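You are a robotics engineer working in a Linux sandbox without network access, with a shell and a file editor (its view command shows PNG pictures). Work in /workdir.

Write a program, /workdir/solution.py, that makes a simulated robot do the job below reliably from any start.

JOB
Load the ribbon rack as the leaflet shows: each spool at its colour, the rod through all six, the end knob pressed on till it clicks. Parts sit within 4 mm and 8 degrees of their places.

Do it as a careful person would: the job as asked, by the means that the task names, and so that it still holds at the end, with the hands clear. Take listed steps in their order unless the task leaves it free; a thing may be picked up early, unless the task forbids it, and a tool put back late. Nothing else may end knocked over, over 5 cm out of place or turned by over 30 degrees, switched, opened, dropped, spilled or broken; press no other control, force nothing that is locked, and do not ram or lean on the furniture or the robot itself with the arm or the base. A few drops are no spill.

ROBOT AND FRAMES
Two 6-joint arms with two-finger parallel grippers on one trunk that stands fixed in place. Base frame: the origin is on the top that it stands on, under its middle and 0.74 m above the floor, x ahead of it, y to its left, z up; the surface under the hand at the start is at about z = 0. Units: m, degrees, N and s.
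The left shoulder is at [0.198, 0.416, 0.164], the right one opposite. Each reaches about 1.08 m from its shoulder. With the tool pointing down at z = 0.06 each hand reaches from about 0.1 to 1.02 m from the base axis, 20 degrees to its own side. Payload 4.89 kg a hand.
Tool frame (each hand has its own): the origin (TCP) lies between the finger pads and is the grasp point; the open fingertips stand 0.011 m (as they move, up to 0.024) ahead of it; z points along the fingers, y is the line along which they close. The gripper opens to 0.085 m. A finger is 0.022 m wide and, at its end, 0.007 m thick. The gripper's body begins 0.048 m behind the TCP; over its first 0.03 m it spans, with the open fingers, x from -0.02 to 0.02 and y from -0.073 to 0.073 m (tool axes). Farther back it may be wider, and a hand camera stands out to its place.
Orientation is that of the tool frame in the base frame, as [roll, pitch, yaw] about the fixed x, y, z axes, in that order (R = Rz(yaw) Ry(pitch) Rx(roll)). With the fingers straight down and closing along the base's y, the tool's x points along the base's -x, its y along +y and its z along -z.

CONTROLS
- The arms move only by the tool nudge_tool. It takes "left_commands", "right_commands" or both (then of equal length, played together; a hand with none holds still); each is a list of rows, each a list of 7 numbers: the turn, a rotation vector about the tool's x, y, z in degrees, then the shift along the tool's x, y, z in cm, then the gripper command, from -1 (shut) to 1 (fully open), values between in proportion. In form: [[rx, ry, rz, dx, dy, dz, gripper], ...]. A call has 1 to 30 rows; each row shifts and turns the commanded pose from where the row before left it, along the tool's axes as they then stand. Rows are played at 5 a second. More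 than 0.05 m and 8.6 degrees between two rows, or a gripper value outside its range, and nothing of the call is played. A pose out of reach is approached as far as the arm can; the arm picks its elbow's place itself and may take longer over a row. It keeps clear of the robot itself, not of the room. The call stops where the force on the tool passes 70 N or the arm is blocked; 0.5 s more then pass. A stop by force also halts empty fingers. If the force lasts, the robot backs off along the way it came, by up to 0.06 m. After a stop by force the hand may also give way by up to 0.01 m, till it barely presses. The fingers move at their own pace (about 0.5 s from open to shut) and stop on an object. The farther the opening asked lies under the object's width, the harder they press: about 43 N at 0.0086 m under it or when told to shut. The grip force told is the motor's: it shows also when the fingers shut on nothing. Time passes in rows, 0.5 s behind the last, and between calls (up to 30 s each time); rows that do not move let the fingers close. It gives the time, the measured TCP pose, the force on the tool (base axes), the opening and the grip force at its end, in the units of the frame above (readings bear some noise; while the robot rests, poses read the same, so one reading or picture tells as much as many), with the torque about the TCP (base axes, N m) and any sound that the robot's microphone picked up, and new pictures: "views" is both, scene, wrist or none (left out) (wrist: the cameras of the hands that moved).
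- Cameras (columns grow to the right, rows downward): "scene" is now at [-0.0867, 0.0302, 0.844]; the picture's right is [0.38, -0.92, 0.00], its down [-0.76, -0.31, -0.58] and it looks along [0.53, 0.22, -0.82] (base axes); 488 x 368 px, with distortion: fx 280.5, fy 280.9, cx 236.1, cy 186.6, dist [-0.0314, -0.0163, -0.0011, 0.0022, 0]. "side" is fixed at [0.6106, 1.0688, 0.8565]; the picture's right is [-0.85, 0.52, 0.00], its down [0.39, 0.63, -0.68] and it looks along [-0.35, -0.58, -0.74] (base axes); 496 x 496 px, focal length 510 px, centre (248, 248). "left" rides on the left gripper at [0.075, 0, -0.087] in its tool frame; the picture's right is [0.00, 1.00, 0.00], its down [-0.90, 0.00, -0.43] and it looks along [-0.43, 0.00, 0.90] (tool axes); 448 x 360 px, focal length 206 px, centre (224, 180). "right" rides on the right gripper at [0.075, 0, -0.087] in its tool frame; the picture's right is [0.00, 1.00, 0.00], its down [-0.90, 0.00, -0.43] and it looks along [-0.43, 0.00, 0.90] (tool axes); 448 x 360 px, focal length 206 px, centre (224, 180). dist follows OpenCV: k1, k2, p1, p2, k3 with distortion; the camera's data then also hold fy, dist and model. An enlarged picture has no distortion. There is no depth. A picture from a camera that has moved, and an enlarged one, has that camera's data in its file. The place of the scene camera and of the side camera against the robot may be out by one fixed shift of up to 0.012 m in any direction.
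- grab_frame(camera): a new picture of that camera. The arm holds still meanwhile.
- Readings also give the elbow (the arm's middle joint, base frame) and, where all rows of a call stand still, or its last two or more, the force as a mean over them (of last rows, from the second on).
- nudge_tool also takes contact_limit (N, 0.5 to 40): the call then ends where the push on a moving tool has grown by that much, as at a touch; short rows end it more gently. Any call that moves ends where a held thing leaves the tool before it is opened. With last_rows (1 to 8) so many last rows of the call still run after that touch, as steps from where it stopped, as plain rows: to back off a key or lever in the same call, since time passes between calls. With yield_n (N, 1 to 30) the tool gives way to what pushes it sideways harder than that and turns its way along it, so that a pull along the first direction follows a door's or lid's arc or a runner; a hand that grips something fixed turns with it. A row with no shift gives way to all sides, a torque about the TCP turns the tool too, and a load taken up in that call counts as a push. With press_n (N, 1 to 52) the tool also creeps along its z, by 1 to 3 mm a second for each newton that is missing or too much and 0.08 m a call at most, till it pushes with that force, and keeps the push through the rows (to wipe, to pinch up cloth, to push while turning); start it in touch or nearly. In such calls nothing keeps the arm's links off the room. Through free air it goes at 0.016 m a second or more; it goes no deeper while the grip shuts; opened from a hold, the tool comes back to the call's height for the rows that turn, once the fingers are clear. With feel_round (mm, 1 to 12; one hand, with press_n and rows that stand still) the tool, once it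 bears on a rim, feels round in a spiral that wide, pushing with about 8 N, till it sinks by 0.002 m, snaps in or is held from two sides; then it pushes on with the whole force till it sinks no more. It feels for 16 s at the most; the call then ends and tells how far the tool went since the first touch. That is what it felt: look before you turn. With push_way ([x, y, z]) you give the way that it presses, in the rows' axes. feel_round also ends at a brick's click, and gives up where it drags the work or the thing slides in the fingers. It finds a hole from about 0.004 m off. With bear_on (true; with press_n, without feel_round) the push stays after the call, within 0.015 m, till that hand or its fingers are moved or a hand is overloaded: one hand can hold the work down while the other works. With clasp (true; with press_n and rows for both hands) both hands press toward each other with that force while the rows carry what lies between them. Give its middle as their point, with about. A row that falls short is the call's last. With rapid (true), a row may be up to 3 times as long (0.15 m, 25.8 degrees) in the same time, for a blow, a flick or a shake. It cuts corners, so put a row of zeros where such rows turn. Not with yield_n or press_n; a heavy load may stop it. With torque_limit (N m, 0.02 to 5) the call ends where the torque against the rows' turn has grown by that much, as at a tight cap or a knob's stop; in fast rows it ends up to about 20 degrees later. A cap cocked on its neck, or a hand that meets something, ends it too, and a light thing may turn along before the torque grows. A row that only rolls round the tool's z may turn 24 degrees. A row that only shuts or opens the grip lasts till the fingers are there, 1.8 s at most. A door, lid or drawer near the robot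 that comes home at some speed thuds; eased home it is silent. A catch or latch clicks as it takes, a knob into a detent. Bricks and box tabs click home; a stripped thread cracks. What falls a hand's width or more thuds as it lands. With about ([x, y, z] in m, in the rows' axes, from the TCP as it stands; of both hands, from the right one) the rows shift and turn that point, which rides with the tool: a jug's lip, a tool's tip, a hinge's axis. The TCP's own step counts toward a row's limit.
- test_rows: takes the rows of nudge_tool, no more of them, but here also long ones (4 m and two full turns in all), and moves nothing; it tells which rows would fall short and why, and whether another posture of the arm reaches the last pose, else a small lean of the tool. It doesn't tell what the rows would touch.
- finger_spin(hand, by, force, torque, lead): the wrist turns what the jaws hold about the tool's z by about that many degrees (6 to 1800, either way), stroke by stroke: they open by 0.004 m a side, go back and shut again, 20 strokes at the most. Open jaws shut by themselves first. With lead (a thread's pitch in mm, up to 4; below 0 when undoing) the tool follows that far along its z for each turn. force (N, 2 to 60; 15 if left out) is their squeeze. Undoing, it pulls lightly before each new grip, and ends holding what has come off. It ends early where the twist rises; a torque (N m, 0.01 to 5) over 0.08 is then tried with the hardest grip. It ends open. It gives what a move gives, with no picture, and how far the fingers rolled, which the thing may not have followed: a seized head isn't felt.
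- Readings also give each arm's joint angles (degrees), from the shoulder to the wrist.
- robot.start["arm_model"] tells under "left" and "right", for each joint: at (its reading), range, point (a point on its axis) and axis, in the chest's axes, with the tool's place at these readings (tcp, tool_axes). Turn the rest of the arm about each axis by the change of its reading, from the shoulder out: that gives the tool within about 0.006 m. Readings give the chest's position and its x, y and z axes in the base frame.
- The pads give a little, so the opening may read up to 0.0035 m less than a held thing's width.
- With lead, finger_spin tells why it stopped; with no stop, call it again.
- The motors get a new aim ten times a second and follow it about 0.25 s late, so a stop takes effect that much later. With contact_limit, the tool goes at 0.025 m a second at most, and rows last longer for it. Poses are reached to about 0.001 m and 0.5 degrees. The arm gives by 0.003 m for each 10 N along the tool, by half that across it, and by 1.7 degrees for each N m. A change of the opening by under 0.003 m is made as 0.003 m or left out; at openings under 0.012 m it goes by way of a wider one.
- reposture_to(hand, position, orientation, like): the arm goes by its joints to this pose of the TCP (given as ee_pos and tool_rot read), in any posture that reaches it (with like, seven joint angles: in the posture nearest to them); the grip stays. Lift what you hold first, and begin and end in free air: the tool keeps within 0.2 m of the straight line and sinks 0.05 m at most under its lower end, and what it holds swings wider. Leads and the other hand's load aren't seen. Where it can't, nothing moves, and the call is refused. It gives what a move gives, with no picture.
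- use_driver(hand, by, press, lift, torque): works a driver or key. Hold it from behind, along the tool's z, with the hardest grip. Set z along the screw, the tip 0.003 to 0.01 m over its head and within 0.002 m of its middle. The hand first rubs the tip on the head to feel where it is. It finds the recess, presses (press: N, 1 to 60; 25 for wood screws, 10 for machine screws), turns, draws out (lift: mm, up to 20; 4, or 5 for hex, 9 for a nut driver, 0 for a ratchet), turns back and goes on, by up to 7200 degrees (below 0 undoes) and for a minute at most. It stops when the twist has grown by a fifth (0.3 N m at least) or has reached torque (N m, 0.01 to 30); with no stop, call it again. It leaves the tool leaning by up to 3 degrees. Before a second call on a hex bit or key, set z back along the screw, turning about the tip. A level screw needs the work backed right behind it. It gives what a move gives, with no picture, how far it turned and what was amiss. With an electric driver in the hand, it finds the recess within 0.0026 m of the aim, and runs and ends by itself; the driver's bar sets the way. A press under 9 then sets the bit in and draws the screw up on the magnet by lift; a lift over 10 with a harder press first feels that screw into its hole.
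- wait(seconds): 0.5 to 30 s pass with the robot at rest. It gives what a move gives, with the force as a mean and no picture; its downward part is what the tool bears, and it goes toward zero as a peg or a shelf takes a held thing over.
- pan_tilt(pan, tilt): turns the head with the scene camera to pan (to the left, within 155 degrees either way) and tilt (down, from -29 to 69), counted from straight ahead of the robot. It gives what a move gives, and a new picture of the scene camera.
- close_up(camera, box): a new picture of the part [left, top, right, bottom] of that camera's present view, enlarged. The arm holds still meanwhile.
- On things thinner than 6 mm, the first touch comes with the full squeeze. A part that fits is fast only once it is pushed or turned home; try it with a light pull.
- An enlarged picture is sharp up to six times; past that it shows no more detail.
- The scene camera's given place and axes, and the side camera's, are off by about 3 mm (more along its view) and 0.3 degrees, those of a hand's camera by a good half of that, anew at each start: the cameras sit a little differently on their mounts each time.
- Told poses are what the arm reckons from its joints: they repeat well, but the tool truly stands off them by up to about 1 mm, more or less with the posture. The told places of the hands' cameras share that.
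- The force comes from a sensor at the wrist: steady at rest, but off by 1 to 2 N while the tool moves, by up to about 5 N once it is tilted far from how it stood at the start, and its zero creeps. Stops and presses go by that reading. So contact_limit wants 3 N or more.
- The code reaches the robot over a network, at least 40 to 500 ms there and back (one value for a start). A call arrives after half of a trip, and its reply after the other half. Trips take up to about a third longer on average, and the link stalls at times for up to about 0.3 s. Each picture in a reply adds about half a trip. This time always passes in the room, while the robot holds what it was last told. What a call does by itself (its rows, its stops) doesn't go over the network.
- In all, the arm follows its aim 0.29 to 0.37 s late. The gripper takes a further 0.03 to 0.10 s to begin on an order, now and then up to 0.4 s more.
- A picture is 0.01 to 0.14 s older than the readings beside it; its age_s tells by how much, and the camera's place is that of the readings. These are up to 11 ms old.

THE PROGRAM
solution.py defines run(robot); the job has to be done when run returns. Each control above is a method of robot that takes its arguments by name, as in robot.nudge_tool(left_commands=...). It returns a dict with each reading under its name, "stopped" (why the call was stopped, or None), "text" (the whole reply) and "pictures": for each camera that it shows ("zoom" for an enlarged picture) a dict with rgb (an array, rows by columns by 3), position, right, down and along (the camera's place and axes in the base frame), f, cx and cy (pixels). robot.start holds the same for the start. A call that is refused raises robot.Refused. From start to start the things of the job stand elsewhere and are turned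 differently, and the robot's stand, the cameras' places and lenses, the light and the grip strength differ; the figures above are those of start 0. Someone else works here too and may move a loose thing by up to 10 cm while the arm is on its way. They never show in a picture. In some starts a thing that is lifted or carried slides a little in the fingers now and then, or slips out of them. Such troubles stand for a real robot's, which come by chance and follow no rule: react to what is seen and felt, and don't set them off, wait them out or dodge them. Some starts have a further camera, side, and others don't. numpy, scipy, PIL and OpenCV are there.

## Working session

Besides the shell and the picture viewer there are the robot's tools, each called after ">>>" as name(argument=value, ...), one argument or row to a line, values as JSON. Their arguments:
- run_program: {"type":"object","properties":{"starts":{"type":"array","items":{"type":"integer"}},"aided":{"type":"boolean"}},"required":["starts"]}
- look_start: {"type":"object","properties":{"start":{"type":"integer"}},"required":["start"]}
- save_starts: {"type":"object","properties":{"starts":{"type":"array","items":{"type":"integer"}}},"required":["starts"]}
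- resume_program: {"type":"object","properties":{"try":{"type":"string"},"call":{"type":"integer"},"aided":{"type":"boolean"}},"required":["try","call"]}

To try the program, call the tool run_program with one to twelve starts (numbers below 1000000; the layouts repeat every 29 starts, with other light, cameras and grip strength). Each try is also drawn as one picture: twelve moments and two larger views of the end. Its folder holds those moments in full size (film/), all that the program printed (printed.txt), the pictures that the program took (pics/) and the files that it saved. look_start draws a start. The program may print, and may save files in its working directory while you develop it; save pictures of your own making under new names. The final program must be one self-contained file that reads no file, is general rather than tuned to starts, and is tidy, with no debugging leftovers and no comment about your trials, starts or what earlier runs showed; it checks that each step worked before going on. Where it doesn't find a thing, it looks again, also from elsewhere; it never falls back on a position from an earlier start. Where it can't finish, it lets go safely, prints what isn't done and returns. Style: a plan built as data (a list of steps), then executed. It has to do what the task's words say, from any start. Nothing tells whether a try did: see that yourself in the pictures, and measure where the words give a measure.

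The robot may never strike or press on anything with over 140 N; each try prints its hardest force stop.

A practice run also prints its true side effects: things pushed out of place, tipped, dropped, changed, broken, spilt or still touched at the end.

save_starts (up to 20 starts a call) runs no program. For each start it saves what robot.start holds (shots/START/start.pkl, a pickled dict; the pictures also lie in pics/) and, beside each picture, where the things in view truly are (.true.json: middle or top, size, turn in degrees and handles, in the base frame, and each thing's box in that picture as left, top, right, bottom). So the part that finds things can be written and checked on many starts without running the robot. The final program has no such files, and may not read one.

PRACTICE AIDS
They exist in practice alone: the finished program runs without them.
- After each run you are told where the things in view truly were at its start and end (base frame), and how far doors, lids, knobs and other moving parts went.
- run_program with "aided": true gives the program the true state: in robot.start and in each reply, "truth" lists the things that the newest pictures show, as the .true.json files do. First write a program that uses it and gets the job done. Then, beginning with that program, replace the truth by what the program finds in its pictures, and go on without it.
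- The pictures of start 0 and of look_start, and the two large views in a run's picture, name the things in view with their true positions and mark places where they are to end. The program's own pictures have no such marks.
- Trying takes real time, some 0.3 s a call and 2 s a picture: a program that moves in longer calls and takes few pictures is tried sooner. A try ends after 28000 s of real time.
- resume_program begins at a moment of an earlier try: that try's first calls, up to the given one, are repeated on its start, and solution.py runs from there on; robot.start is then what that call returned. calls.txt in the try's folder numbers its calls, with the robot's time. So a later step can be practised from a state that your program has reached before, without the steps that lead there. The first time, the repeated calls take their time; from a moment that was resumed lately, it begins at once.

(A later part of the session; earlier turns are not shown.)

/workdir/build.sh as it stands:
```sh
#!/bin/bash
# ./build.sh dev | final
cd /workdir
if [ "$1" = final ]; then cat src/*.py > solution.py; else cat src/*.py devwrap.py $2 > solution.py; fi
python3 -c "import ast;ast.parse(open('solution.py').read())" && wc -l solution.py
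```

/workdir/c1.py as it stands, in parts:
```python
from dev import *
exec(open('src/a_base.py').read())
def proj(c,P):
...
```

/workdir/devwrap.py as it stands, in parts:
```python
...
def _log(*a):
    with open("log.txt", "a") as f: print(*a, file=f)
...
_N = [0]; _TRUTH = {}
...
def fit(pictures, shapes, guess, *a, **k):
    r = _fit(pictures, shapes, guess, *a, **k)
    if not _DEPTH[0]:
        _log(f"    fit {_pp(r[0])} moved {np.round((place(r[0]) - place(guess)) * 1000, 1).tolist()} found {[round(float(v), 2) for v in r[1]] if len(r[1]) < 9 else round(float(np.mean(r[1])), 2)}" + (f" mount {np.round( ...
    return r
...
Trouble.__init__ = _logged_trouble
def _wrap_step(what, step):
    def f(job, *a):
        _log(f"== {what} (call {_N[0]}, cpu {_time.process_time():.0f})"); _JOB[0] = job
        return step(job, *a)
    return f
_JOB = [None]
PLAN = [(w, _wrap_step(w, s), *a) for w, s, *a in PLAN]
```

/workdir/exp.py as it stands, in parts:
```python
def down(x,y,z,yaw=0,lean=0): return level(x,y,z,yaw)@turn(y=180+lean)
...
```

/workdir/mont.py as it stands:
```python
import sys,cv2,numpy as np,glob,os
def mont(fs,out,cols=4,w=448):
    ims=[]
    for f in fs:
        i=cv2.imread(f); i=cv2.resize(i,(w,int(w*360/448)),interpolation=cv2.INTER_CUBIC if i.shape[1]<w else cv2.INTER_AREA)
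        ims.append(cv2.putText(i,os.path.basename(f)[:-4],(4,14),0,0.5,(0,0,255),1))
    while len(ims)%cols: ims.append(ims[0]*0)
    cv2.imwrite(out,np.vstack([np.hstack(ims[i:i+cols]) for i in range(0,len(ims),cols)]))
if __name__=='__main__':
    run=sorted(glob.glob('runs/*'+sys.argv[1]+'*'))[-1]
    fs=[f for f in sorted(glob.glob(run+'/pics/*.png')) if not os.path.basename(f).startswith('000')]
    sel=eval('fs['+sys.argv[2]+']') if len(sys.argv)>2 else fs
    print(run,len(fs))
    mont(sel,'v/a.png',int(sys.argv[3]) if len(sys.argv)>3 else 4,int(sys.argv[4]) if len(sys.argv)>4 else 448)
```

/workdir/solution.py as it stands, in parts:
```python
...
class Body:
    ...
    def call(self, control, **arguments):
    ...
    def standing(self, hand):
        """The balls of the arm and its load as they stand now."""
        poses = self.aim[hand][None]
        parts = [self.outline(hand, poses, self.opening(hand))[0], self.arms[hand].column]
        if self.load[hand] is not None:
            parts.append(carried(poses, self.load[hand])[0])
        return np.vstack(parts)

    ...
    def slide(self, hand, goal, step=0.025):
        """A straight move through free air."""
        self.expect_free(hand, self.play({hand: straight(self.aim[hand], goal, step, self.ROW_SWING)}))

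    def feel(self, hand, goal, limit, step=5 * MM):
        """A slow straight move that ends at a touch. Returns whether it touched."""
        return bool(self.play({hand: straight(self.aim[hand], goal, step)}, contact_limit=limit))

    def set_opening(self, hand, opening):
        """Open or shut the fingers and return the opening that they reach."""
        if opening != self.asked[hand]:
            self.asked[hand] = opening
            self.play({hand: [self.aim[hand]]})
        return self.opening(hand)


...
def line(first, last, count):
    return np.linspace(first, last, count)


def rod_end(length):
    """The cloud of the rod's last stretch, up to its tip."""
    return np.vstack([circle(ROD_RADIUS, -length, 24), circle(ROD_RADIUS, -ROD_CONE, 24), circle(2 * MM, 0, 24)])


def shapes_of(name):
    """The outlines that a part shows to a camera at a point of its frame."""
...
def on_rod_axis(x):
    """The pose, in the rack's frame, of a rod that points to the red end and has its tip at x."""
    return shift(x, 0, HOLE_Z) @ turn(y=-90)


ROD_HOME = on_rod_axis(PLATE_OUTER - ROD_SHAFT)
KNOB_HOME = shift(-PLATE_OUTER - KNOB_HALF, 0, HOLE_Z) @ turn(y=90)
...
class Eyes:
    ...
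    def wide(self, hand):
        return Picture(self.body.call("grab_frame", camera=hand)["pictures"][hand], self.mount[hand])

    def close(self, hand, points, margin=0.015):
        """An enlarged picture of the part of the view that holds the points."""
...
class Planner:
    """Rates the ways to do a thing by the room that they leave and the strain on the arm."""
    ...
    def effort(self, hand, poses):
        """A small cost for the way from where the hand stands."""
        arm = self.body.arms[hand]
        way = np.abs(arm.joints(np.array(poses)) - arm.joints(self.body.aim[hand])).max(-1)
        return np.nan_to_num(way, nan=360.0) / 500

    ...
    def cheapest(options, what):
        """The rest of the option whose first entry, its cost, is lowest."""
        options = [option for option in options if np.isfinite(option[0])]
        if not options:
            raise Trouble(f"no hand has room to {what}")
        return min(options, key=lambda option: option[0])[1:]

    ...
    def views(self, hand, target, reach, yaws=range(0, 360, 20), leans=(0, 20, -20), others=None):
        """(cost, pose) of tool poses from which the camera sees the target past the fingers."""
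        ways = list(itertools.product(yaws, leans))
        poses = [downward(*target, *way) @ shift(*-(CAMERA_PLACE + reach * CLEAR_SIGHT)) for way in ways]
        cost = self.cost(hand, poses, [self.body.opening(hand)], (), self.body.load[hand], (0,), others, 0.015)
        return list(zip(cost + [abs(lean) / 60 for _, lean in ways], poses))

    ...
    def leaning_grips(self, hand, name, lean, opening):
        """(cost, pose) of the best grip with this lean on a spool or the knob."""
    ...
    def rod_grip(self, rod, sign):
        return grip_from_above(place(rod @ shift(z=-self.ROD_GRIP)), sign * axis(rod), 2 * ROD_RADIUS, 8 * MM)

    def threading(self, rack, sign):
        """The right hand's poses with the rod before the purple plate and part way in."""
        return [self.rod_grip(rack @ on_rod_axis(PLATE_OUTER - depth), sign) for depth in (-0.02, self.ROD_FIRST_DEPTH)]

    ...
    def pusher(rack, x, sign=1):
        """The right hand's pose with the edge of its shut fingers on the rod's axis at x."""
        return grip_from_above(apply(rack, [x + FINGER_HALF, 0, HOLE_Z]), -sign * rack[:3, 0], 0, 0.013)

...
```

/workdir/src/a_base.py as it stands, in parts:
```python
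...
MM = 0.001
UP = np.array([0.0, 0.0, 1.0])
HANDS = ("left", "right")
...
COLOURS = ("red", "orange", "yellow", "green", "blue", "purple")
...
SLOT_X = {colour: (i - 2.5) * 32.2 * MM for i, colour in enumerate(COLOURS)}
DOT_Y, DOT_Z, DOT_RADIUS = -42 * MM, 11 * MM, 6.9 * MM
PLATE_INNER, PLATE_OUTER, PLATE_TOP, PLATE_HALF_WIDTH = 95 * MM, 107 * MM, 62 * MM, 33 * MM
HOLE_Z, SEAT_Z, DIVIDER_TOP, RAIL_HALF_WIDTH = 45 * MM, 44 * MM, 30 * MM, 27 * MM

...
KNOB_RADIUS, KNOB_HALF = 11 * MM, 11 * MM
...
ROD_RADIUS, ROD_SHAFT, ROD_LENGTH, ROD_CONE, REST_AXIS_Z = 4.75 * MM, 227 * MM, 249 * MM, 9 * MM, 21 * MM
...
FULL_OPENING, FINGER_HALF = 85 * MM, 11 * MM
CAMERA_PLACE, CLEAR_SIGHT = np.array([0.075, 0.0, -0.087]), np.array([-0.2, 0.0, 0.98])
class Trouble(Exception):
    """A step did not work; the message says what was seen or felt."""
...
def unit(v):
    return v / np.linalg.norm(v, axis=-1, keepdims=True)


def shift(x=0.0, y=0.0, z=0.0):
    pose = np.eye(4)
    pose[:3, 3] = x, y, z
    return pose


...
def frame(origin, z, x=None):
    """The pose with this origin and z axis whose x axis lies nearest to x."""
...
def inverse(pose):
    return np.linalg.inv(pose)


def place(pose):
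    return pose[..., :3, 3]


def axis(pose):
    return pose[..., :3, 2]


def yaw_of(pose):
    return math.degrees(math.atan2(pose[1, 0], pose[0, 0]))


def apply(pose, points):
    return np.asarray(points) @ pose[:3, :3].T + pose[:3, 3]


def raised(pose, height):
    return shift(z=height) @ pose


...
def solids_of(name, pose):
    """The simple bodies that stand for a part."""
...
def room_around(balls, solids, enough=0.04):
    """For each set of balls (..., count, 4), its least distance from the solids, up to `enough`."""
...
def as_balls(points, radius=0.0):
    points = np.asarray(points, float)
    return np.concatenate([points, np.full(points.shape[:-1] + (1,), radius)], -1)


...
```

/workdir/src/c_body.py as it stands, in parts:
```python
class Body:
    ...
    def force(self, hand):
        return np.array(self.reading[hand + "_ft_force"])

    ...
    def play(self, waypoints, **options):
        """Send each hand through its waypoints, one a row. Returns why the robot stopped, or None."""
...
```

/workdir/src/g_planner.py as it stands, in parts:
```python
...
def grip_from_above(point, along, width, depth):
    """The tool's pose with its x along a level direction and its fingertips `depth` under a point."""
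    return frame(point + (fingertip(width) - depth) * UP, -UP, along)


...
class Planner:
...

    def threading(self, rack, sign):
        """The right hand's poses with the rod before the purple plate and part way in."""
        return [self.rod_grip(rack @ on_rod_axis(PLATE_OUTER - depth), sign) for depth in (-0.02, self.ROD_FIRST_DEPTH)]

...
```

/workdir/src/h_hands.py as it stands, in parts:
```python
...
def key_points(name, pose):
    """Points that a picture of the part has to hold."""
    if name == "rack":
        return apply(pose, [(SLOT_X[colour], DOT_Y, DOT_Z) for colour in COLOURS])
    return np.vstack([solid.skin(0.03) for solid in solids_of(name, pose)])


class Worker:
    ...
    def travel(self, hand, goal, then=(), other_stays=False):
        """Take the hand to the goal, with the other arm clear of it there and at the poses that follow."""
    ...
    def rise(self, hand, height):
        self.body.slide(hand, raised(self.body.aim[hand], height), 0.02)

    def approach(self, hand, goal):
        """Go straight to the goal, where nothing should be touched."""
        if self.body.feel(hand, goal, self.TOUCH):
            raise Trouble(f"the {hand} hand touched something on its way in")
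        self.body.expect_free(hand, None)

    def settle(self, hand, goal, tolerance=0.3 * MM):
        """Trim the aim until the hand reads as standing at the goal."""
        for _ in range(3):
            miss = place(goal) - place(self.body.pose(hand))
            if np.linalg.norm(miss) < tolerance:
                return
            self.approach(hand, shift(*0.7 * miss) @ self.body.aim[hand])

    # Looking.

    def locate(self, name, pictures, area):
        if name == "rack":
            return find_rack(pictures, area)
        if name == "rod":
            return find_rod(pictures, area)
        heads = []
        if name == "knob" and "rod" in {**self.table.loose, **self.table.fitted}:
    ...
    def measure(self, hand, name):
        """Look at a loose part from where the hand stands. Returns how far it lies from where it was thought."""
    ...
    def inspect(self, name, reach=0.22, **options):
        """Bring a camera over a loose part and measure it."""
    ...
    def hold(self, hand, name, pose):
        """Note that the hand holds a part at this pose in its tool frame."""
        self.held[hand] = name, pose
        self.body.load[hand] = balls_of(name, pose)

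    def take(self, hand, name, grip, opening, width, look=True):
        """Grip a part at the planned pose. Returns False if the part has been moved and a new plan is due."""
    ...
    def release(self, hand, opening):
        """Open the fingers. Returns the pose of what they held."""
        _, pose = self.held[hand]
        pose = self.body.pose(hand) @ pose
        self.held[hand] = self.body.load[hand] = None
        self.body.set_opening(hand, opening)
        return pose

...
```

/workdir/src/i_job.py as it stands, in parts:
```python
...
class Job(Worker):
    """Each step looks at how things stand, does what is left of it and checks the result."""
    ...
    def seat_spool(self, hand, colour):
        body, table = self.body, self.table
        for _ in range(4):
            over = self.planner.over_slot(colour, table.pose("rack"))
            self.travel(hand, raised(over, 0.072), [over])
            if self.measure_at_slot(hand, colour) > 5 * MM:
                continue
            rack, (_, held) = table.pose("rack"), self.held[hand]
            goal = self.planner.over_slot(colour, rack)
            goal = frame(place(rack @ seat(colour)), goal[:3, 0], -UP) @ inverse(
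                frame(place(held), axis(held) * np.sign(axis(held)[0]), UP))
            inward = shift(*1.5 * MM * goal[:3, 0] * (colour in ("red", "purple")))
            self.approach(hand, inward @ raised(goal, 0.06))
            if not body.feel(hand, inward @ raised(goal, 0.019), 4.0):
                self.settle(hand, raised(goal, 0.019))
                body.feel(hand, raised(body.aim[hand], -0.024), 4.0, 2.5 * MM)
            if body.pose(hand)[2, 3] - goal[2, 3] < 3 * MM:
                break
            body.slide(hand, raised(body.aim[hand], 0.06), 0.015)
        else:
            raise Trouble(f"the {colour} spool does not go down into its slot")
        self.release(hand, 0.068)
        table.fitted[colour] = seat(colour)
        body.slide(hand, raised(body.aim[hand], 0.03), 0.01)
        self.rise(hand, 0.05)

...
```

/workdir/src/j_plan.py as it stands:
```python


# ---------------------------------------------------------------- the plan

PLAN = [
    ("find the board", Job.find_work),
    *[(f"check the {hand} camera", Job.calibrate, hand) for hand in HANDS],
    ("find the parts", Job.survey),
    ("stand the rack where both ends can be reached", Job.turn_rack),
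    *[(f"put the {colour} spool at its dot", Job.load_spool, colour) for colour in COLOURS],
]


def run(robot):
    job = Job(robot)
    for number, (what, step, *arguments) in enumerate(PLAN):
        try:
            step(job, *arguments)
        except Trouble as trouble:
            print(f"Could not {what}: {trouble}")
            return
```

View /workdir/v/a.png

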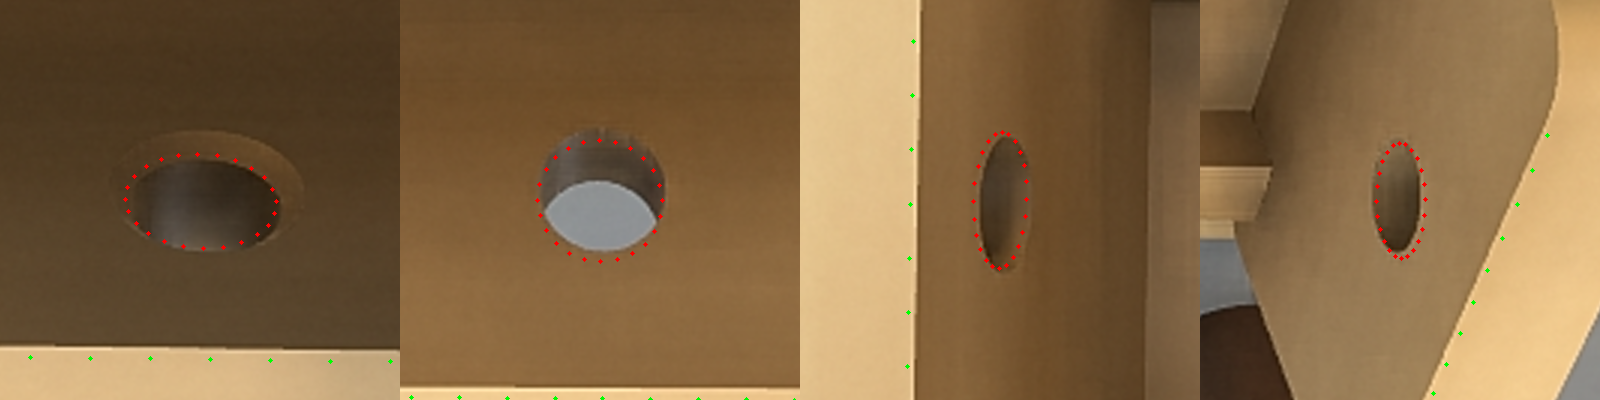

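```bash
cd /workdir && python3 - <<'EOF'
s=open('src/a_base.py').read()
s=s.replace("DOT_Y, DOT_Z, DOT_RADIUS = -42 * MM, 11 * MM, 6.9 * MM","DOT_Y, DOT_Z, DOT_RADIUS = -42 * MM, 11.6 * MM, 6.9 * MM")
s=s.replace("= 45 * MM, 44 * MM, 30 * MM, 27 * MM","= 44.3 * MM, 41.6 * MM, 30 * MM, 27 * MM")
open('src/a_base.py','w').write(s)
s=open('src/i_job.py').read()
s=s.replace("0.019), 4.0):","0.021), 4.0):").replace("raised(goal, 0.019))","raised(goal, 0.021))").replace("-0.024), 4.0","-0.026), 4.0").replace("raised(over, 0.072)","raised(over, 0.074)")
s+='''
    def start_rod(self):
        """Take the rod by its shaft and slide its first half in from the purple end."""
        body, table, planner = self.body, self.table, self.planner
        if "rod" not in table.loose:
            raise Trouble("the rod is not to be seen")
        self.inspect("rod", 0.24, hands=["right"], yaws=np.add.outer(
            yaw_of(frame((0, 0, 0), UP, axis(table.pose("rod")))) + np.array([-90, 90]), [0, -20, 20]).ravel())
        rod, rack = table.pose("rod"), table.pose("rack")
        grips = [(planner.cost("right", planner.rod_grip(rod, sign), [Planner.ROD_OPENING], ["rod"])[0]
                  + planner.cost("right", planner.threading(rack, sign), [Planner.ROD_OPENING], ["rod"]).max(), sign)
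                 for sign in (1, -1)]
        sign, = planner.cheapest(grips, "take the rod")
        self.take("right", "rod", planner.rod_grip(rod, sign), Planner.ROD_OPENING, 2 * ROD_RADIUS, look=False)
        self.rise("right", 0.03)
        self.line_up_rod(sign)
        self.brace_rack()
        rack = table.pose("rack")
        _, held = self.held["right"]
        before, inside = (self.with_part_at(rack @ on_rod_axis(PLATE_OUTER - depth), held)
                          for depth in (-4 * MM, Planner.ROD_FIRST_DEPTH))
        self.approach("right", before)
        self.settle("right", before, 0.6 * MM, place(held))
        body.feel("right", shift(*place(inside) - place(before)) @ body.aim["right"], 8.0)
        tip = place(inverse(rack) @ body.pose("right") @ held)[0]
        if tip > PLATE_OUTER - Planner.ROD_FIRST_DEPTH + 0.02:
            raise Trouble("the rod does not slide in")
        self.release("right", Planner.ROD_OPENING)
        table.fitted["rod"] = on_rod_axis(tip)
        self.rise("right", 0.05)

    @staticmethod
    def with_part_at(goal, held):
        """The tool's pose that brings a held round part to the goal, with the fingers pointing down."""
        return frame(place(goal), axis(goal), -UP) @ inverse(frame(place(held), axis(held), UP))

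    def line_up_rod(self, sign):
        """Hold the rod before the purple plate and measure it against the rack with the other hand's camera."""
        body, table = self.body, self.table
        rack = table.pose("rack")
        before, inside = self.planner.threading(rack, sign)
        self.travel("right", raised(before, 0.03), [before, inside])
        self.approach("right", before)
        tool, (_, held) = body.pose("right"), self.held["right"]
        rod = tool @ held
        shaft = apply(rod, line((0, 0, -0.13), (0, 0, 0), 8))
        points = np.vstack([shaft, key_points("rack", rack)[2:]])
        behind = solids_of("rest", table.pose("rest")) + solids_of("rack", rack)
        pictures = []
        for leans in ((0, 12), (-25, -35, 50, 60)):
            options = []
            for cost, pose in self.planner.views("left", points.mean(0), 0.22, range(0, 360, 15), leans,
                                                 body.standing("right")):
                sight = unit(shaft - apply(pose, CAMERA_PLACE))
                clear = room_around(as_balls(np.vstack([shaft + s * sight for s in np.arange(0.01, 0.09, 0.01)])), behind)
                options.append((cost + 3 * np.abs(sight @ axis(rod)).mean() + 2 * (clear < 0.012)
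                                + self.planner.effort("left", pose), pose))
            self.travel("left", *self.planner.cheapest(options, "look at the rod"), other_stays=True)
            pictures.append(self.eyes.close("left", points))
        rack, found, _ = fit(pictures, shapes_of("rack"), rack, (5 * MM, 5 * MM, 0.5 * MM, 0, 0, 3), 6 * MM)
        if np.sum(np.greater(found, 0.6)) < 4:
            raise Trouble("the rack is not where it was")
        rod, found, _ = fit(pictures, lambda _: [("wood", 1, rod_end(0.13)), ("wood", 1, rod_end(0.02))], rod,
                            (5 * MM, 3 * MM, 8 * MM, 0.7, 3, 0), 0.012, frame(place(rod), axis(rod), UP)[:3, :3])
        if np.mean(found) < 0.5:
            raise Trouble("the rod is not seen in the fingers")
        table.loose["rack"] = rack
        self.hold("right", "rod", inverse(tool) @ rod)

    def brace_rack(self):
        """Set the left fingers behind the red plate, on both sides of its hole."""
        rack = self.table.pose("rack")
        brace = shift(*-1.5 * MM * rack[:3, 0]) @ self.planner.brace(rack)
        clear = shift(*-8 * MM * rack[:3, 0]) @ brace
        self.body.set_opening("left", Planner.ROD_OPENING)
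        self.travel("left", raised(clear, Planner.HOVER), [clear], other_stays=True)
        self.approach("left", clear)
        self.body.feel("left", brace, self.TOUCH, 2 * MM)

    def push_rod(self):
        """Push the rod's head with the shut fingers until it lies on the purple plate."""
        body, table = self.body, self.table
        rack = table.pose("rack")
        home = place(ROD_HOME)[0] + ROD_LENGTH
        behind = self.planner.pusher(rack, place(table.fitted["rod"])[0] + ROD_LENGTH + 0.012)
        body.set_opening("right", 0.0)
        self.travel("right", raised(behind, 0.05), [behind], other_stays=True)
        self.approach("right", behind)
        body.feel("right", self.planner.pusher(rack, home - 6 * MM), 10.0)
        end = apply(inverse(rack), place(body.pose("right")))[0] - FINGER_HALF
        table.fitted["rod"] = on_rod_axis(end - ROD_LENGTH)
        body.slide("right", self.planner.pusher(rack, end + 8 * MM), 4 * MM)
        body.slide("left", shift(*-8 * MM * rack[:3, 0]) @ body.aim["left"], 4 * MM)
        for hand in HANDS:
            self.rise(hand, Planner.HOVER)
        if end > home + 2 * MM:
            raise Trouble(f"the rod sticks {(end - home) / MM:.0f} mm short of its place")
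        table.fitted["rod"] = ROD_HOME

    def take_knob(self):
        for _ in range(4):
            if "knob" not in self.table.loose:
                raise Trouble("the knob is not to be seen")
            options = []
            for lean in (55, 48, 62):
                cost, grip = self.planner.leaning_grips("left", "knob", lean, Planner.KNOB_OPENING)
                options.append((cost + abs(lean - 55) / 30, grip))
            if self.take("left", "knob", *self.planner.cheapest(options, "take the knob"), Planner.KNOB_OPENING,
                         2 * KNOB_RADIUS):
                return self.rise("left", 0.04)
        raise Trouble("the knob does not stay in place")

    def back_rod(self):
        """Set the right fingers behind the rod's head."""
        body = self.body
        body.set_opening("right", Planner.ROD_OPENING)
        self.inspect("rack", hands=["right"])
        rack, home = self.table.pose("rack"), place(ROD_HOME)[0] + ROD_LENGTH
        behind = self.planner.pusher(rack, home + 0.012)
        body.set_opening("right", 0.0)
        self.travel("right", raised(behind, Planner.HOVER), [behind])
        self.approach("right", behind)
        body.feel("right", self.planner.pusher(rack, home + 0.5 * MM), self.TOUCH, 2 * MM)

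    def offer_knob(self):
        body, table = self.body, self.table
        _, held = self.held["left"]
        rack = table.pose("rack")
        options = self.planner.views("left", key_points("rack", rack)[:4].mean(0), 0.24, others=body.standing("right"))
        self.travel("left", *self.planner.cheapest([(cost + self.planner.effort("left", pose), pose)
                                                    for cost, pose in options], "look at the rack"), other_stays=True)
        self.measure("left", "rack")
        self.eyes.close("left", key_points("knob", body.pose("left") @ held))
        rack = table.pose("rack")
        near = self.with_part_at(rack @ KNOB_HOME @ shift(z=-0.03), held)
        self.travel("left", raised(near, 0.03), [near], other_stays=True)
        self.eyes.wide("left")
        tool = body.pose("left")
        picture = self.eyes.close("left", key_points("knob", tool @ held))
        knob, found, _ = fit([picture], shapes_of("knob"), tool @ held, (2 * MM, 0.5 * MM, 2 * MM, 0, 3, 0),
                             5 * MM, tool[:3, :3])
        self.hold("left", "knob", inverse(tool) @ knob)
        _, held = self.held["left"]
        near = self.with_part_at(rack @ KNOB_HOME @ shift(z=-0.018), held)
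        self.approach("left", near)
        self.settle("left", near, 0.4 * MM, place(held))
        self.eyes.wide("left")
'''
open('src/i_job.py','w').write(s)
s=open('src/h_hands.py').read()
old=s[s.index('    def settle('):s.index('    # Looking.')]
new='''    def settle(self, hand, goal, tolerance=0.4 * MM, point=(0, 0, 0)):
        """Trim the aim until this point of the tool frame reads as standing where the goal has it."""
        for _ in range(3):
            miss = apply(goal, point) - apply(self.body.pose(hand), point)
            if np.linalg.norm(miss) < tolerance:
                return
            self.approach(hand, shift(*0.7 * miss) @ self.body.aim[hand])

'''
s=s.replace(old,new)
open('src/h_hands.py','w').write(s)
s=open('src/j_plan.py').read()
s=s.replace('''for colour in COLOURS],
]''','''for colour in COLOURS],
    ("start the rod in the purple end", Job.start_rod),
    ("push the rod through", Job.push_rod),
    ("take the knob", Job.take_knob),
    ("back the rod", Job.back_rod),
    ("offer the knob", Job.offer_knob),
]''')
open('src/j_plan.py','w').write(s)
s=open('devwrap.py').read()
s=s.replace('''_JOB[0] = job
''','''_JOB[0] = job
        _save(job, what)
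''').replace('''def _wrap_step(''','''import pickle as _pickle, base64 as _b64, zlib as _zlib
def _save(job, what):
    b = job.body
    st = dict(what=what, table=job.table.__dict__, mount=job.eyes.mount, asked=b.asked, held=job.held, aim=b.aim, n=_N[0],
              start={k: v for k, v in _START[0].items() if k not in ("truth", "pictures", "text")},
              pics={h: {k: v for k, v in _START[0]["pictures"][h].items() if k != "rgb"} for h in HANDS})
    with open(f"state_{_N[0]:03d}.pkl", "wb") as f: _pickle.dump(st, f)
_START = [None]; _RESUME = None
_jinit = Job.__init__
def _job_init(self, robot):
    if _RESUME is None:
        _START[0] = robot.start
        return _jinit(self, robot)
    st = _pickle.loads(_zlib.decompress(_b64.b64decode(_RESUME)))
    class Fake: pass
    fake = Fake(); fake.start = _START[0] = dict(st["start"], pictures={h: dict(p, rgb=np.zeros((360, 448, 3))) for h, p in st["pics"].items()})
    _jinit(self, fake)
    b = self.body; b.robot = robot; b.asked, b.aim = st["asked"], st["aim"]
    self.table.__dict__.update(st["table"]); self.eyes.mount = st["mount"]; _N[0] = st["n"]
    for h, v in st["held"].items():
        if v: self.hold(h, *v)
    b.call("wait", seconds=0.5)
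    del PLAN[:[p[0] for p in PLAN].index(st["what"])]
Job.__init__ = _job_init
def _wrap_step(''')
s+='''PLAN.append(("end", _wrap_step("end", lambda job: None)))
'''
open('devwrap.py','w').write(s)
EOF
cat > resume.sh <<'EOF'
#!/bin/bash
# ./resume.sh RUN CALL [extra.py]: dev build that restores the state saved at that call
cd /workdir; ./build.sh dev $3
python3 -c "
import zlib,base64
print('_RESUME = %r' % base64.b64encode(zlib.compress(open('runs/$1/state_%03d.pkl' % $2,'rb').read())).decode())" >> solution.py
EOF
chmod +x resume.sh; ./build.sh dev
```

```text
1699 solution.py
```

>>> run_program(
  starts=[24],
  aided=true,
)

```text
start 24: the program ran to its end; ended at 506 s after 265 calls; force stops 0; side effects: none; picture: runs/011_start24/film.png
truly, at the start (base frame, m): ribbon rack middle [0.334, 0.07, 0.04], turned -91.0 degrees; red ribbon spool middle [0.225, -0.2, 0.022], turned -147.0 degrees; orange ribbon spool middle [0.373, 0.284, 0.022], turned 51.0 degrees; yellow ribbon spool middle [0.197, -0.102, 0.022], turned -5.0 degrees; green ribbon spool middle [0.214, 0.351, 0.022], turned -27.0 degrees; blue ribbon spool middle [0.377, 0.369, 0.022], turned -91.0 degrees; purple ribbon spool middle [0.184, 0.217, 0.018], turned -79.0 degrees; spool rod middle [0.441, -0.155, 0.03], turned 179.0 degrees; rod end knob middle [0.416, 0.177, 0.02], turned 36.0 degrees; grey work board middle [0.46, 0.047, 0.005], turned -91.0 degrees; ribbon rack leaflet middle [0.619, 0.043, 0.142], turned -91.0 degrees; carton leaflet middle [0.516, 0.84, 0.133], turned -90.0 degrees; rod rest middle [0.44, -0.153, 0.02], turned -91.0 degrees; storage label middle [0.267, 0.525, 0.075], turned -90.0 degrees; label feeder middle [0.293, 0.525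, 0.038], turned -90.0 degrees; washing soda box middle [0.317, 0.665, 0.018], turned 3.0 degrees
truly, at the end (base frame, m): ribbon rack middle [0.334, 0.072, 0.04], turned -91.0 degrees; red ribbon spool middle [0.342, 0.152, 0.051], turned -1.0 degrees; orange ribbon spool middle [0.342, 0.121, 0.051], turned 179.0 degrees; yellow ribbon spool middle [0.341, 0.09, 0.051], turned -1.0 degrees; green ribbon spool middle [0.34, 0.058, 0.051], turned 179.0 degrees; blue ribbon spool middle [0.339, 0.026, 0.051], turned 179.0 degrees; purple ribbon spool middle [0.339, -0.007, 0.051], turned 178.0 degrees; spool rod middle [0.34, 0.042, 0.051], turned -174.0 degrees; rod end knob middle [0.416, 0.177, 0.02], turned 36.0 degrees; rod rest middle [0.441, -0.153, 0.02], turned -91.0 degrees; grey work board middle [0.46, 0.047, 0.005], turned -91.0 degrees; ribbon rack leaflet middle [0.618, 0.043, 0.142], turned -91.0 degrees; storage label middle [0.267, 0.525, 0.075], turned -90.0 degrees; label feeder middle [0.293, 0.525, 0.038], turned -90.0 degrees; polishing cloth middle [0.285, -0.485, 0.019], its own corners [[0.326, -0.587, 0.002], [0.292, -0.467, 0.001], [0.291, -0.386, 0.001], [0.172, -0.556, 0.001]], 35% lying open
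Could not push the rod through: the rod sticks 22 mm short of its place
```

```bash
cd /workdir && sed -n '/== start the rod/,$p' runs/011_start24/log.txt | cut -c1-200; python3 mont.py 011_start24 "-3:" 3 448
```

```text
== start the rod in the purple end (call 231, cpu 13)
  #232 t=436.6   right x14 at [468.8, -178.0, 176.7] miss [1.0, -0.7, -1.2] 0.23deg F [-0.4, 0.0, 0.5] w 85.2  
  #233 t=None close_up {'camera': 'right', 'box': [112, 16, 367, 222]}   
    locate rod: [444.4, -31.4, 29.8] z[0.019, 1.0, 0.0] yaw 88.9 ERR [1.0, -0.9, -0.2] true yaw 179.0 tilt 90
  #234 t=438.4   right x1 at [468.6, -178.1, 176.7] miss [0.8, -0.8, -1.2] 0.21deg F [-0.3, 0.0, 0.6] w 29.6  
  #235 t=441.3   right x10 at [441.8, -208.2, 130.0] miss [0.8, -0.8, -1.3] 0.31deg F [-0.3, -0.1, 0.6] w 29.6  
  #236 t=443.4  {'cl': 5.0} right x6 at [442.1, -208.5, 105.3] miss [1.1, -1.1, -1.0] 0.31deg F [-0.1, 0.0, 0.5] w 29.6  
  #237 t=446.6  {'cl': 5.0} right x12 at [442.1, -208.3, 45.1] miss [1.1, -0.9, -1.2] 0.31deg F [-0.2, -0.2, 0.1] w 29.6  
  #238 t=447.6  {'cl': 5.0} right x1 at [441.6, -207.4, 45.9] miss [1.4, -0.7, -1.2] 0.31deg F [-0.3, -0.1, 0.4] w 29.6  
  #239 t=448.9   right x1 at [440.5, -207.7, 46.2] miss [0.3, -1.0, -0.9] 0.31deg F [-0.1, 0.0, 0.3] w 9.2  
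  #240 t=450.1   right x2 at [441.0, -207.5, 75.7] miss [0.8, -0.8, -1.4] 0.31deg F [-0.2, -0.1, 0.3] w 9.2  
  #241 t=453.4   left x12 at [499.7, 163.6, 360.5] miss [-0.6, 0.4, -0.2] 0.32deg F [0.1, 0.0, 0.6] w 68.4  
  #242 t=455.1   right x4 at [335.3, -235.5, 98.0] miss [1.4, -1.1, -1.8] 0.42deg F [0.1, -0.4, -0.1] w 9.2  
  #243 t=457.2  {'cl': 5.0} right x6 at [334.7, -235.9, 68.4] miss [0.8, -1.5, -1.4] 0.42deg F [-0.4, -0.3, 0.5] w 9.2  
  #244 t=460.5   left x12 at [331.2, -100.8, 169.5] miss [-0.9, -0.2, -0.6] 0.42deg F [-0.9, 0.3, 0.3] w 68.4  
  #245 t=None close_up {'camera': 'left', 'box': [84, 0, 381, 238]}   
  #246 t=463.6   left x9 at [299.0, -63.7, 171.2] miss [0.3, 0.2, 0.0] 0.35deg F [0.7, 0.8, 1.2] w 68.4  
  #247 t=None close_up {'camera': 'left', 'box': [108, 0, 423, 253]}   
    fit [340.5, 68.6, 9.1] z[0.0, 0.0, 1.0] yaw -91.4 moved [0.2, 0.1, 0.1] found [1.0, 1.0, 1.0, 1.0, 1.0, 1.0]
    fit [336.6, -61.0, 52.3] z[0.015, 1.0, -0.005] yaw -91.0 moved [-1.9, -1.4, 0.3] found [0.98, 0.86, 0.98, 0.83]
  #248 t=465.5   left x1 at [298.9, -63.8, 171.1] miss [0.2, 0.1, -0.1] 0.32deg F [0.6, 0.9, 1.4] w 30.4  
  #249 t=469.6   left x16 at [342.9, 196.0, 149.8] miss [-0.6, -0.1, -0.3] 0.25deg F [-0.2, -0.2, 0.2] w 30.4  
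  #250 t=473.9  {'cl': 5.0} left x17 at [343.6, 195.5, 64.4] miss [0.1, -0.6, -0.7] 0.18deg F [-0.4, 0.5, -0.2] w 30.4  
  #251 t=475.7  {'cl': 5.0} left x5 at [343.2, 188.0, 64.5] miss [-0.1, -0.1, -0.6] 0.18deg F [-0.1, 0.6, 0.1] w 30.4  
  #252 t=477.4  {'cl': 5.0} right x4 at [335.4, -218.1, 67.1] miss [1.0, -0.8, -1.5] 0.20deg F [-0.4, -0.8, 0.3] w 9.2  
  #253 t=478.4  {'cl': 5.0} right x1 at [334.4, -218.2, 68.0] miss [0.5, -1.4, -1.3] 0.20deg F [0.0, -0.8, 0.3] w 9.2  
  #254 t=479.5  {'cl': 5.0} right x1 at [335.2, -217.1, 68.1] miss [1.0, -0.9, -1.4] 0.20deg F [-0.3, -0.7, 0.3] w 9.2  
  #255 t=485.1  {'cl': 8.0} right x24 at [336.8, -96.8, 68.7] miss [-0.2, 0.4, -0.8] 0.17deg F [-0.1, -1.1, -0.3] w 9.2  
  #256 t=486.4   right x1 at [336.9, -97.2, 68.2] miss [-0.1, -0.0, -1.3] 0.17deg F [-0.1, -0.7, 0.5] w 29.6  
  #257 t=487.8   right x3 at [337.0, -97.4, 118.8] miss [0.0, -0.2, -0.7] 0.15deg F [0.0, -0.1, 0.1] w 30.0  
== push the rod through (call 257, cpu 13)
  #258 t=489.3   right x1 at [337.1, -97.3, 118.6] miss [0.1, -0.1, -0.9] 0.17deg F [-0.2, 0.0, 0.3] w 0.0  
  #259 t=490.7   right x3 at [334.8, -193.8, 113.8] miss [0.5, 0.0, -0.8] 0.18deg F [-0.3, 0.0, 1.0] w 0.0  
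  #260 t=493.6  {'cl': 5.0} right x10 at [334.7, -193.9, 64.2] miss [0.4, -0.1, -0.4] 0.15deg F [-0.1, -0.3, 0.7] w 0.0  
  #261 t=498.9  {'cl': 10.0} right x26 at [337.1, -93.4, 64.1] miss [-0.2, -28.0, -0.5] 0.40deg F [0.0, -0.7, 0.5] w 0.0 STOP stopped in row 23 (right hand): touch; the commanded pose now lies on the 
  #262 t=500.3   right x3 at [336.4, -101.4, 64.4] miss [-0.1, -0.0, -0.2] 0.23deg F [0.0, -0.1, 0.4] w 0.0  
  #263 t=501.8   left x3 at [343.5, 197.0, 64.6] miss [-0.0, 0.9, -0.5] 0.25deg F [-0.1, 0.1, 0.5] w 30.4  
  #264 t=503.6   left x5 at [343.0, 197.1, 149.3] miss [-0.5, 1.0, -0.8] 0.27deg F [-0.4, 0.5, 0.1] w 30.4  
  #265 t=505.5   right x5 at [336.0, -102.3, 149.7] miss [-0.5, -0.9, 0.1] 0.21deg F [-0.1, -0.3, 0.3] w 0.0  
!! TROUBLE the rod sticks 22 mm short of its place
runs/011_start24 40
```

View /workdir/v/a.png

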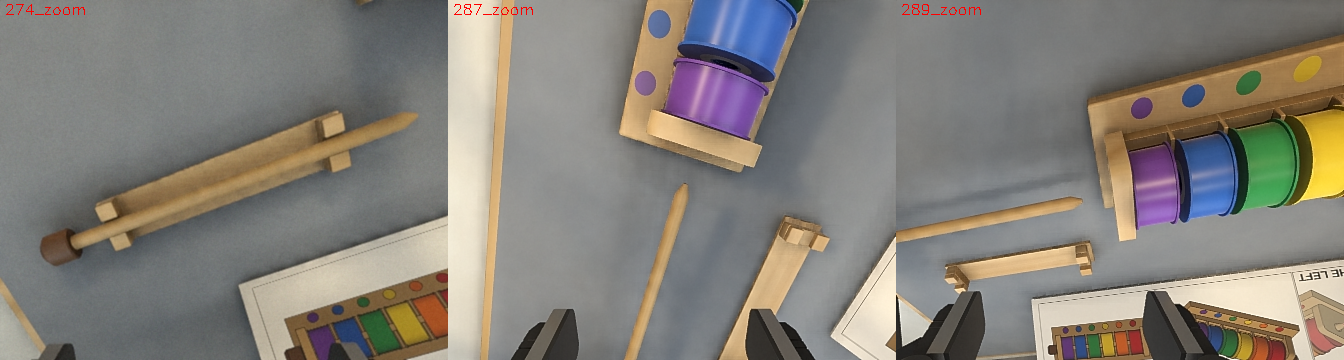

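```bash
cd /workdir && python3 - <<'EOF'
s=open('src/i_job.py').read()
old=s[s.index('    def push_rod(self):'):s.index('    def take_knob(self):')]
new='''    def measure_rod_head(self):
        """Measure the rack, and how far the rod is in, with the right hand's camera."""
        body, table = self.body, self.table
        head = table.pose("rod") @ shift(z=KNOB_HALF - ROD_LENGTH)
        points = np.vstack([key_points("knob", head), key_points("rack", table.pose("rack"))[2:]])
        options = self.planner.views("right", (points.min(0) + points.max(0)) / 2, 0.24, others=body.standing("left"))
        self.travel("right", *self.planner.cheapest([(cost + self.planner.effort("right", pose), pose)
                                                     for cost, pose in options], "look at the rod"), other_stays=True)
        picture = self.eyes.close("right", points, 0.025)
        rack, found, _ = fit([picture], shapes_of("rack"), table.pose("rack"), (5 * MM, 5 * MM, 0, 0, 0, 3), 6 * MM)
        if np.sum(np.greater(found, 0.6)) < 3:
            raise Trouble("the rack is not where it was")
        table.loose["rack"] = rack
        for offset in (0, -0.012, 0.012, -0.024, 0.024):
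            rod, found, _ = fit([picture], lambda camera: shapes_of("rod")(camera)[:1], table.pose("rod") @ shift(z=offset),
                                (0.01, 2 * MM, 0, 0, 0, 0), axes=rack[:3, :3])
            if found[0] > 0.5:
                table.fitted["rod"] = inverse(rack) @ rod
                return place(table.fitted["rod"])[0] - place(ROD_HOME)[0]
        raise Trouble("the rod's head is not to be seen")

    def push_rod(self):
        """Take the rod by its head and push it on, held level, until the head lies on the purple plate."""
        body, table = self.body, self.table
        left = self.measure_rod_head()
        rack = table.pose("rack")
        grip = self.planner.head_grip(table.pose("rod"))
        body.set_opening("right", Planner.KNOB_OPENING)
        self.travel("right", raised(grip, 0.05), [grip], other_stays=True)
        self.approach("right", grip)
        self.settle("right", grip, 0.6 * MM)
        if abs(body.set_opening("right", 0.0) - 2 * KNOB_RADIUS) > 3 * MM:
            raise Trouble("the fingers miss the rod's head")
        start, home = body.pose("right"), shift(*-left * rack[:3, 0]) @ body.aim["right"]
        for aside, down in ((0, 0.5), (0, 1.5), (0, -1), (1, 0.5), (-1, 0.5), (0, 2.5)):
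            goal = shift(*rack[:3, :3] @ [-4 * MM, aside * MM, -down * MM]) @ home
            body.feel("right", goal, 12.0)
            short = left + (place(body.pose("right")) - place(start)) @ rack[:3, 0]
            if short < 1.5 * MM:
                break
            self.body.slide("right", shift(*(short + 0.012) * rack[:3, 0]) @ goal, 5 * MM)
        table.fitted["rod"] = ROD_HOME @ shift(z=-max(short, 0))
        body.set_opening("right", Planner.KNOB_OPENING)
        body.slide("left", shift(*-8 * MM * rack[:3, 0]) @ body.aim["left"], 4 * MM)
        for hand in HANDS:
            self.rise(hand, Planner.HOVER)
        left = self.measure_rod_head()
        if left > 2 * MM:
            raise Trouble(f"the rod sticks {left / MM:.0f} mm short of its place")

'''
s=s.replace(old,new)
open('src/i_job.py','w').write(s)
s=open('src/g_planner.py').read()
s=s.replace('''    def threading(self''','''    @staticmethod
    def head_grip(rod):
        return grip_from_above(place(rod @ shift(z=KNOB_HALF - ROD_LENGTH - 4 * MM)), axis(rod), 2 * KNOB_RADIUS, 0.01)

    def threading(self''')
open('src/g_planner.py','w').write(s)
EOF
cat > x_knob.py <<'EOF'
def _press(job):
    b = job.body; rack = job.table.pose("rack"); d = rack[:3, 0]
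    _, held = job.held["left"]
    def note():
        k = place(inverse(rack) @ b.pose("left") @ held) * 1000
        r = place(inverse(rack) @ b.pose("right")) * 1000
        _log("     knob", np.round(k, 1), "right", np.round(r, 1), "FL", np.round(b.force("left") @ rack[:3, :3], 1), "FR", np.round(b.force("right") @ rack[:3, :3], 1), {k: v for k, v in b.reading.items() if "sound" in k})
    b.slide("left", shift(*0.004 * d) @ b.aim["left"]); note()
    for i in range(22):
        st = b.play({"left": [shift(*0.0015 * d) @ b.aim["left"]]}); note()
        if "click" in b.reading["text"].lower() or st:
            _log(b.reading["text"]); break
    job.eyes.wide("left"); job.eyes.wide("right")
PLAN.insert(-1, ("press", _wrap_step("press", _press)))
EOF
./resume.sh 011_start24 257 x_knob.py
```

```text
1747 solution.py
```

>>> resume_program(
  try="011_start24",
  call=257,
  aided=true,
)

```text
start 24: the program ran to its end; ended at 576 s after 63 calls; force stops 0; side effects: rib rack is still touched; rib rod is still touched; rib knob is still touched; picture: runs/012_start24/film.png
truly, at the start (base frame, m): ribbon rack middle [0.334, 0.07, 0.04], turned -91.0 degrees; red ribbon spool middle [0.225, -0.2, 0.022], turned -147.0 degrees; orange ribbon spool middle [0.373, 0.284, 0.022], turned 51.0 degrees; yellow ribbon spool middle [0.197, -0.102, 0.022], turned -5.0 degrees; green ribbon spool middle [0.214, 0.351, 0.022], turned -27.0 degrees; blue ribbon spool middle [0.377, 0.369, 0.022], turned -91.0 degrees; purple ribbon spool middle [0.184, 0.217, 0.018], turned -79.0 degrees; spool rod middle [0.441, -0.155, 0.03], turned 179.0 degrees; rod end knob middle [0.416, 0.177, 0.02], turned 36.0 degrees; grey work board middle [0.46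, 0.047, 0.005], turned -91.0 degrees; ribbon rack leaflet middle [0.619, 0.043, 0.142], turned -91.0 degrees; carton leaflet middle [0.516, 0.84, 0.133], turned -90.0 degrees; rod rest middle [0.44, -0.153, 0.02], turned -91.0 degrees; storage label middle [0.267, 0.525, 0.075], turned -90.0 degrees; label feeder middle [0.293, 0.525, 0.038], turned -90.0 degrees; washing soda box middle [0.317, 0.665, 0.018], turned 3.0 degrees
truly, at the end (base frame, m): ribbon rack middle [0.334, 0.062, 0.04], turned -91.0 degrees; red ribbon spool middle [0.341, 0.143, 0.051], turned -1.0 degrees; orange ribbon spool middle [0.341, 0.11, 0.051], turned 179.0 degrees; yellow ribbon spool middle [0.34, 0.078, 0.051], turned -2.0 degrees; green ribbon spool middle [0.339, 0.046, 0.051], turned -2.0 degrees; blue ribbon spool middle [0.339, 0.015, 0.051], turned 179.0 degrees; purple ribbon spool middle [0.338, -0.017, 0.051], turned 179.0 degrees; spool rod middle [0.34, 0.057, 0.053], turned 178.0 degrees; rod end knob middle [0.342, 0.18, 0.054], turned 179.0 degrees; rod rest middle [0.441, -0.153, 0.02], turned -91.0 degrees; grey work board middle [0.46, 0.047, 0.005], turned -91.0 degrees; ribbon rack leaflet middle [0.618, 0.043, 0.142], turned -91.0 degrees; label feeder middle [0.293, 0.525, 0.038], turned -90.0 degrees; storage label middle [0.267, 0.525, 0.075], turned -90.0 degrees; polishing cloth middle [0.285, -0.485, 0.019], its own corners [[0.326, -0.587, 0.002], [0.292, -0.467, 0.001], [0.291, -0.386, 0.001], [0.172, -0.556, 0.001]], 35% lying open
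```

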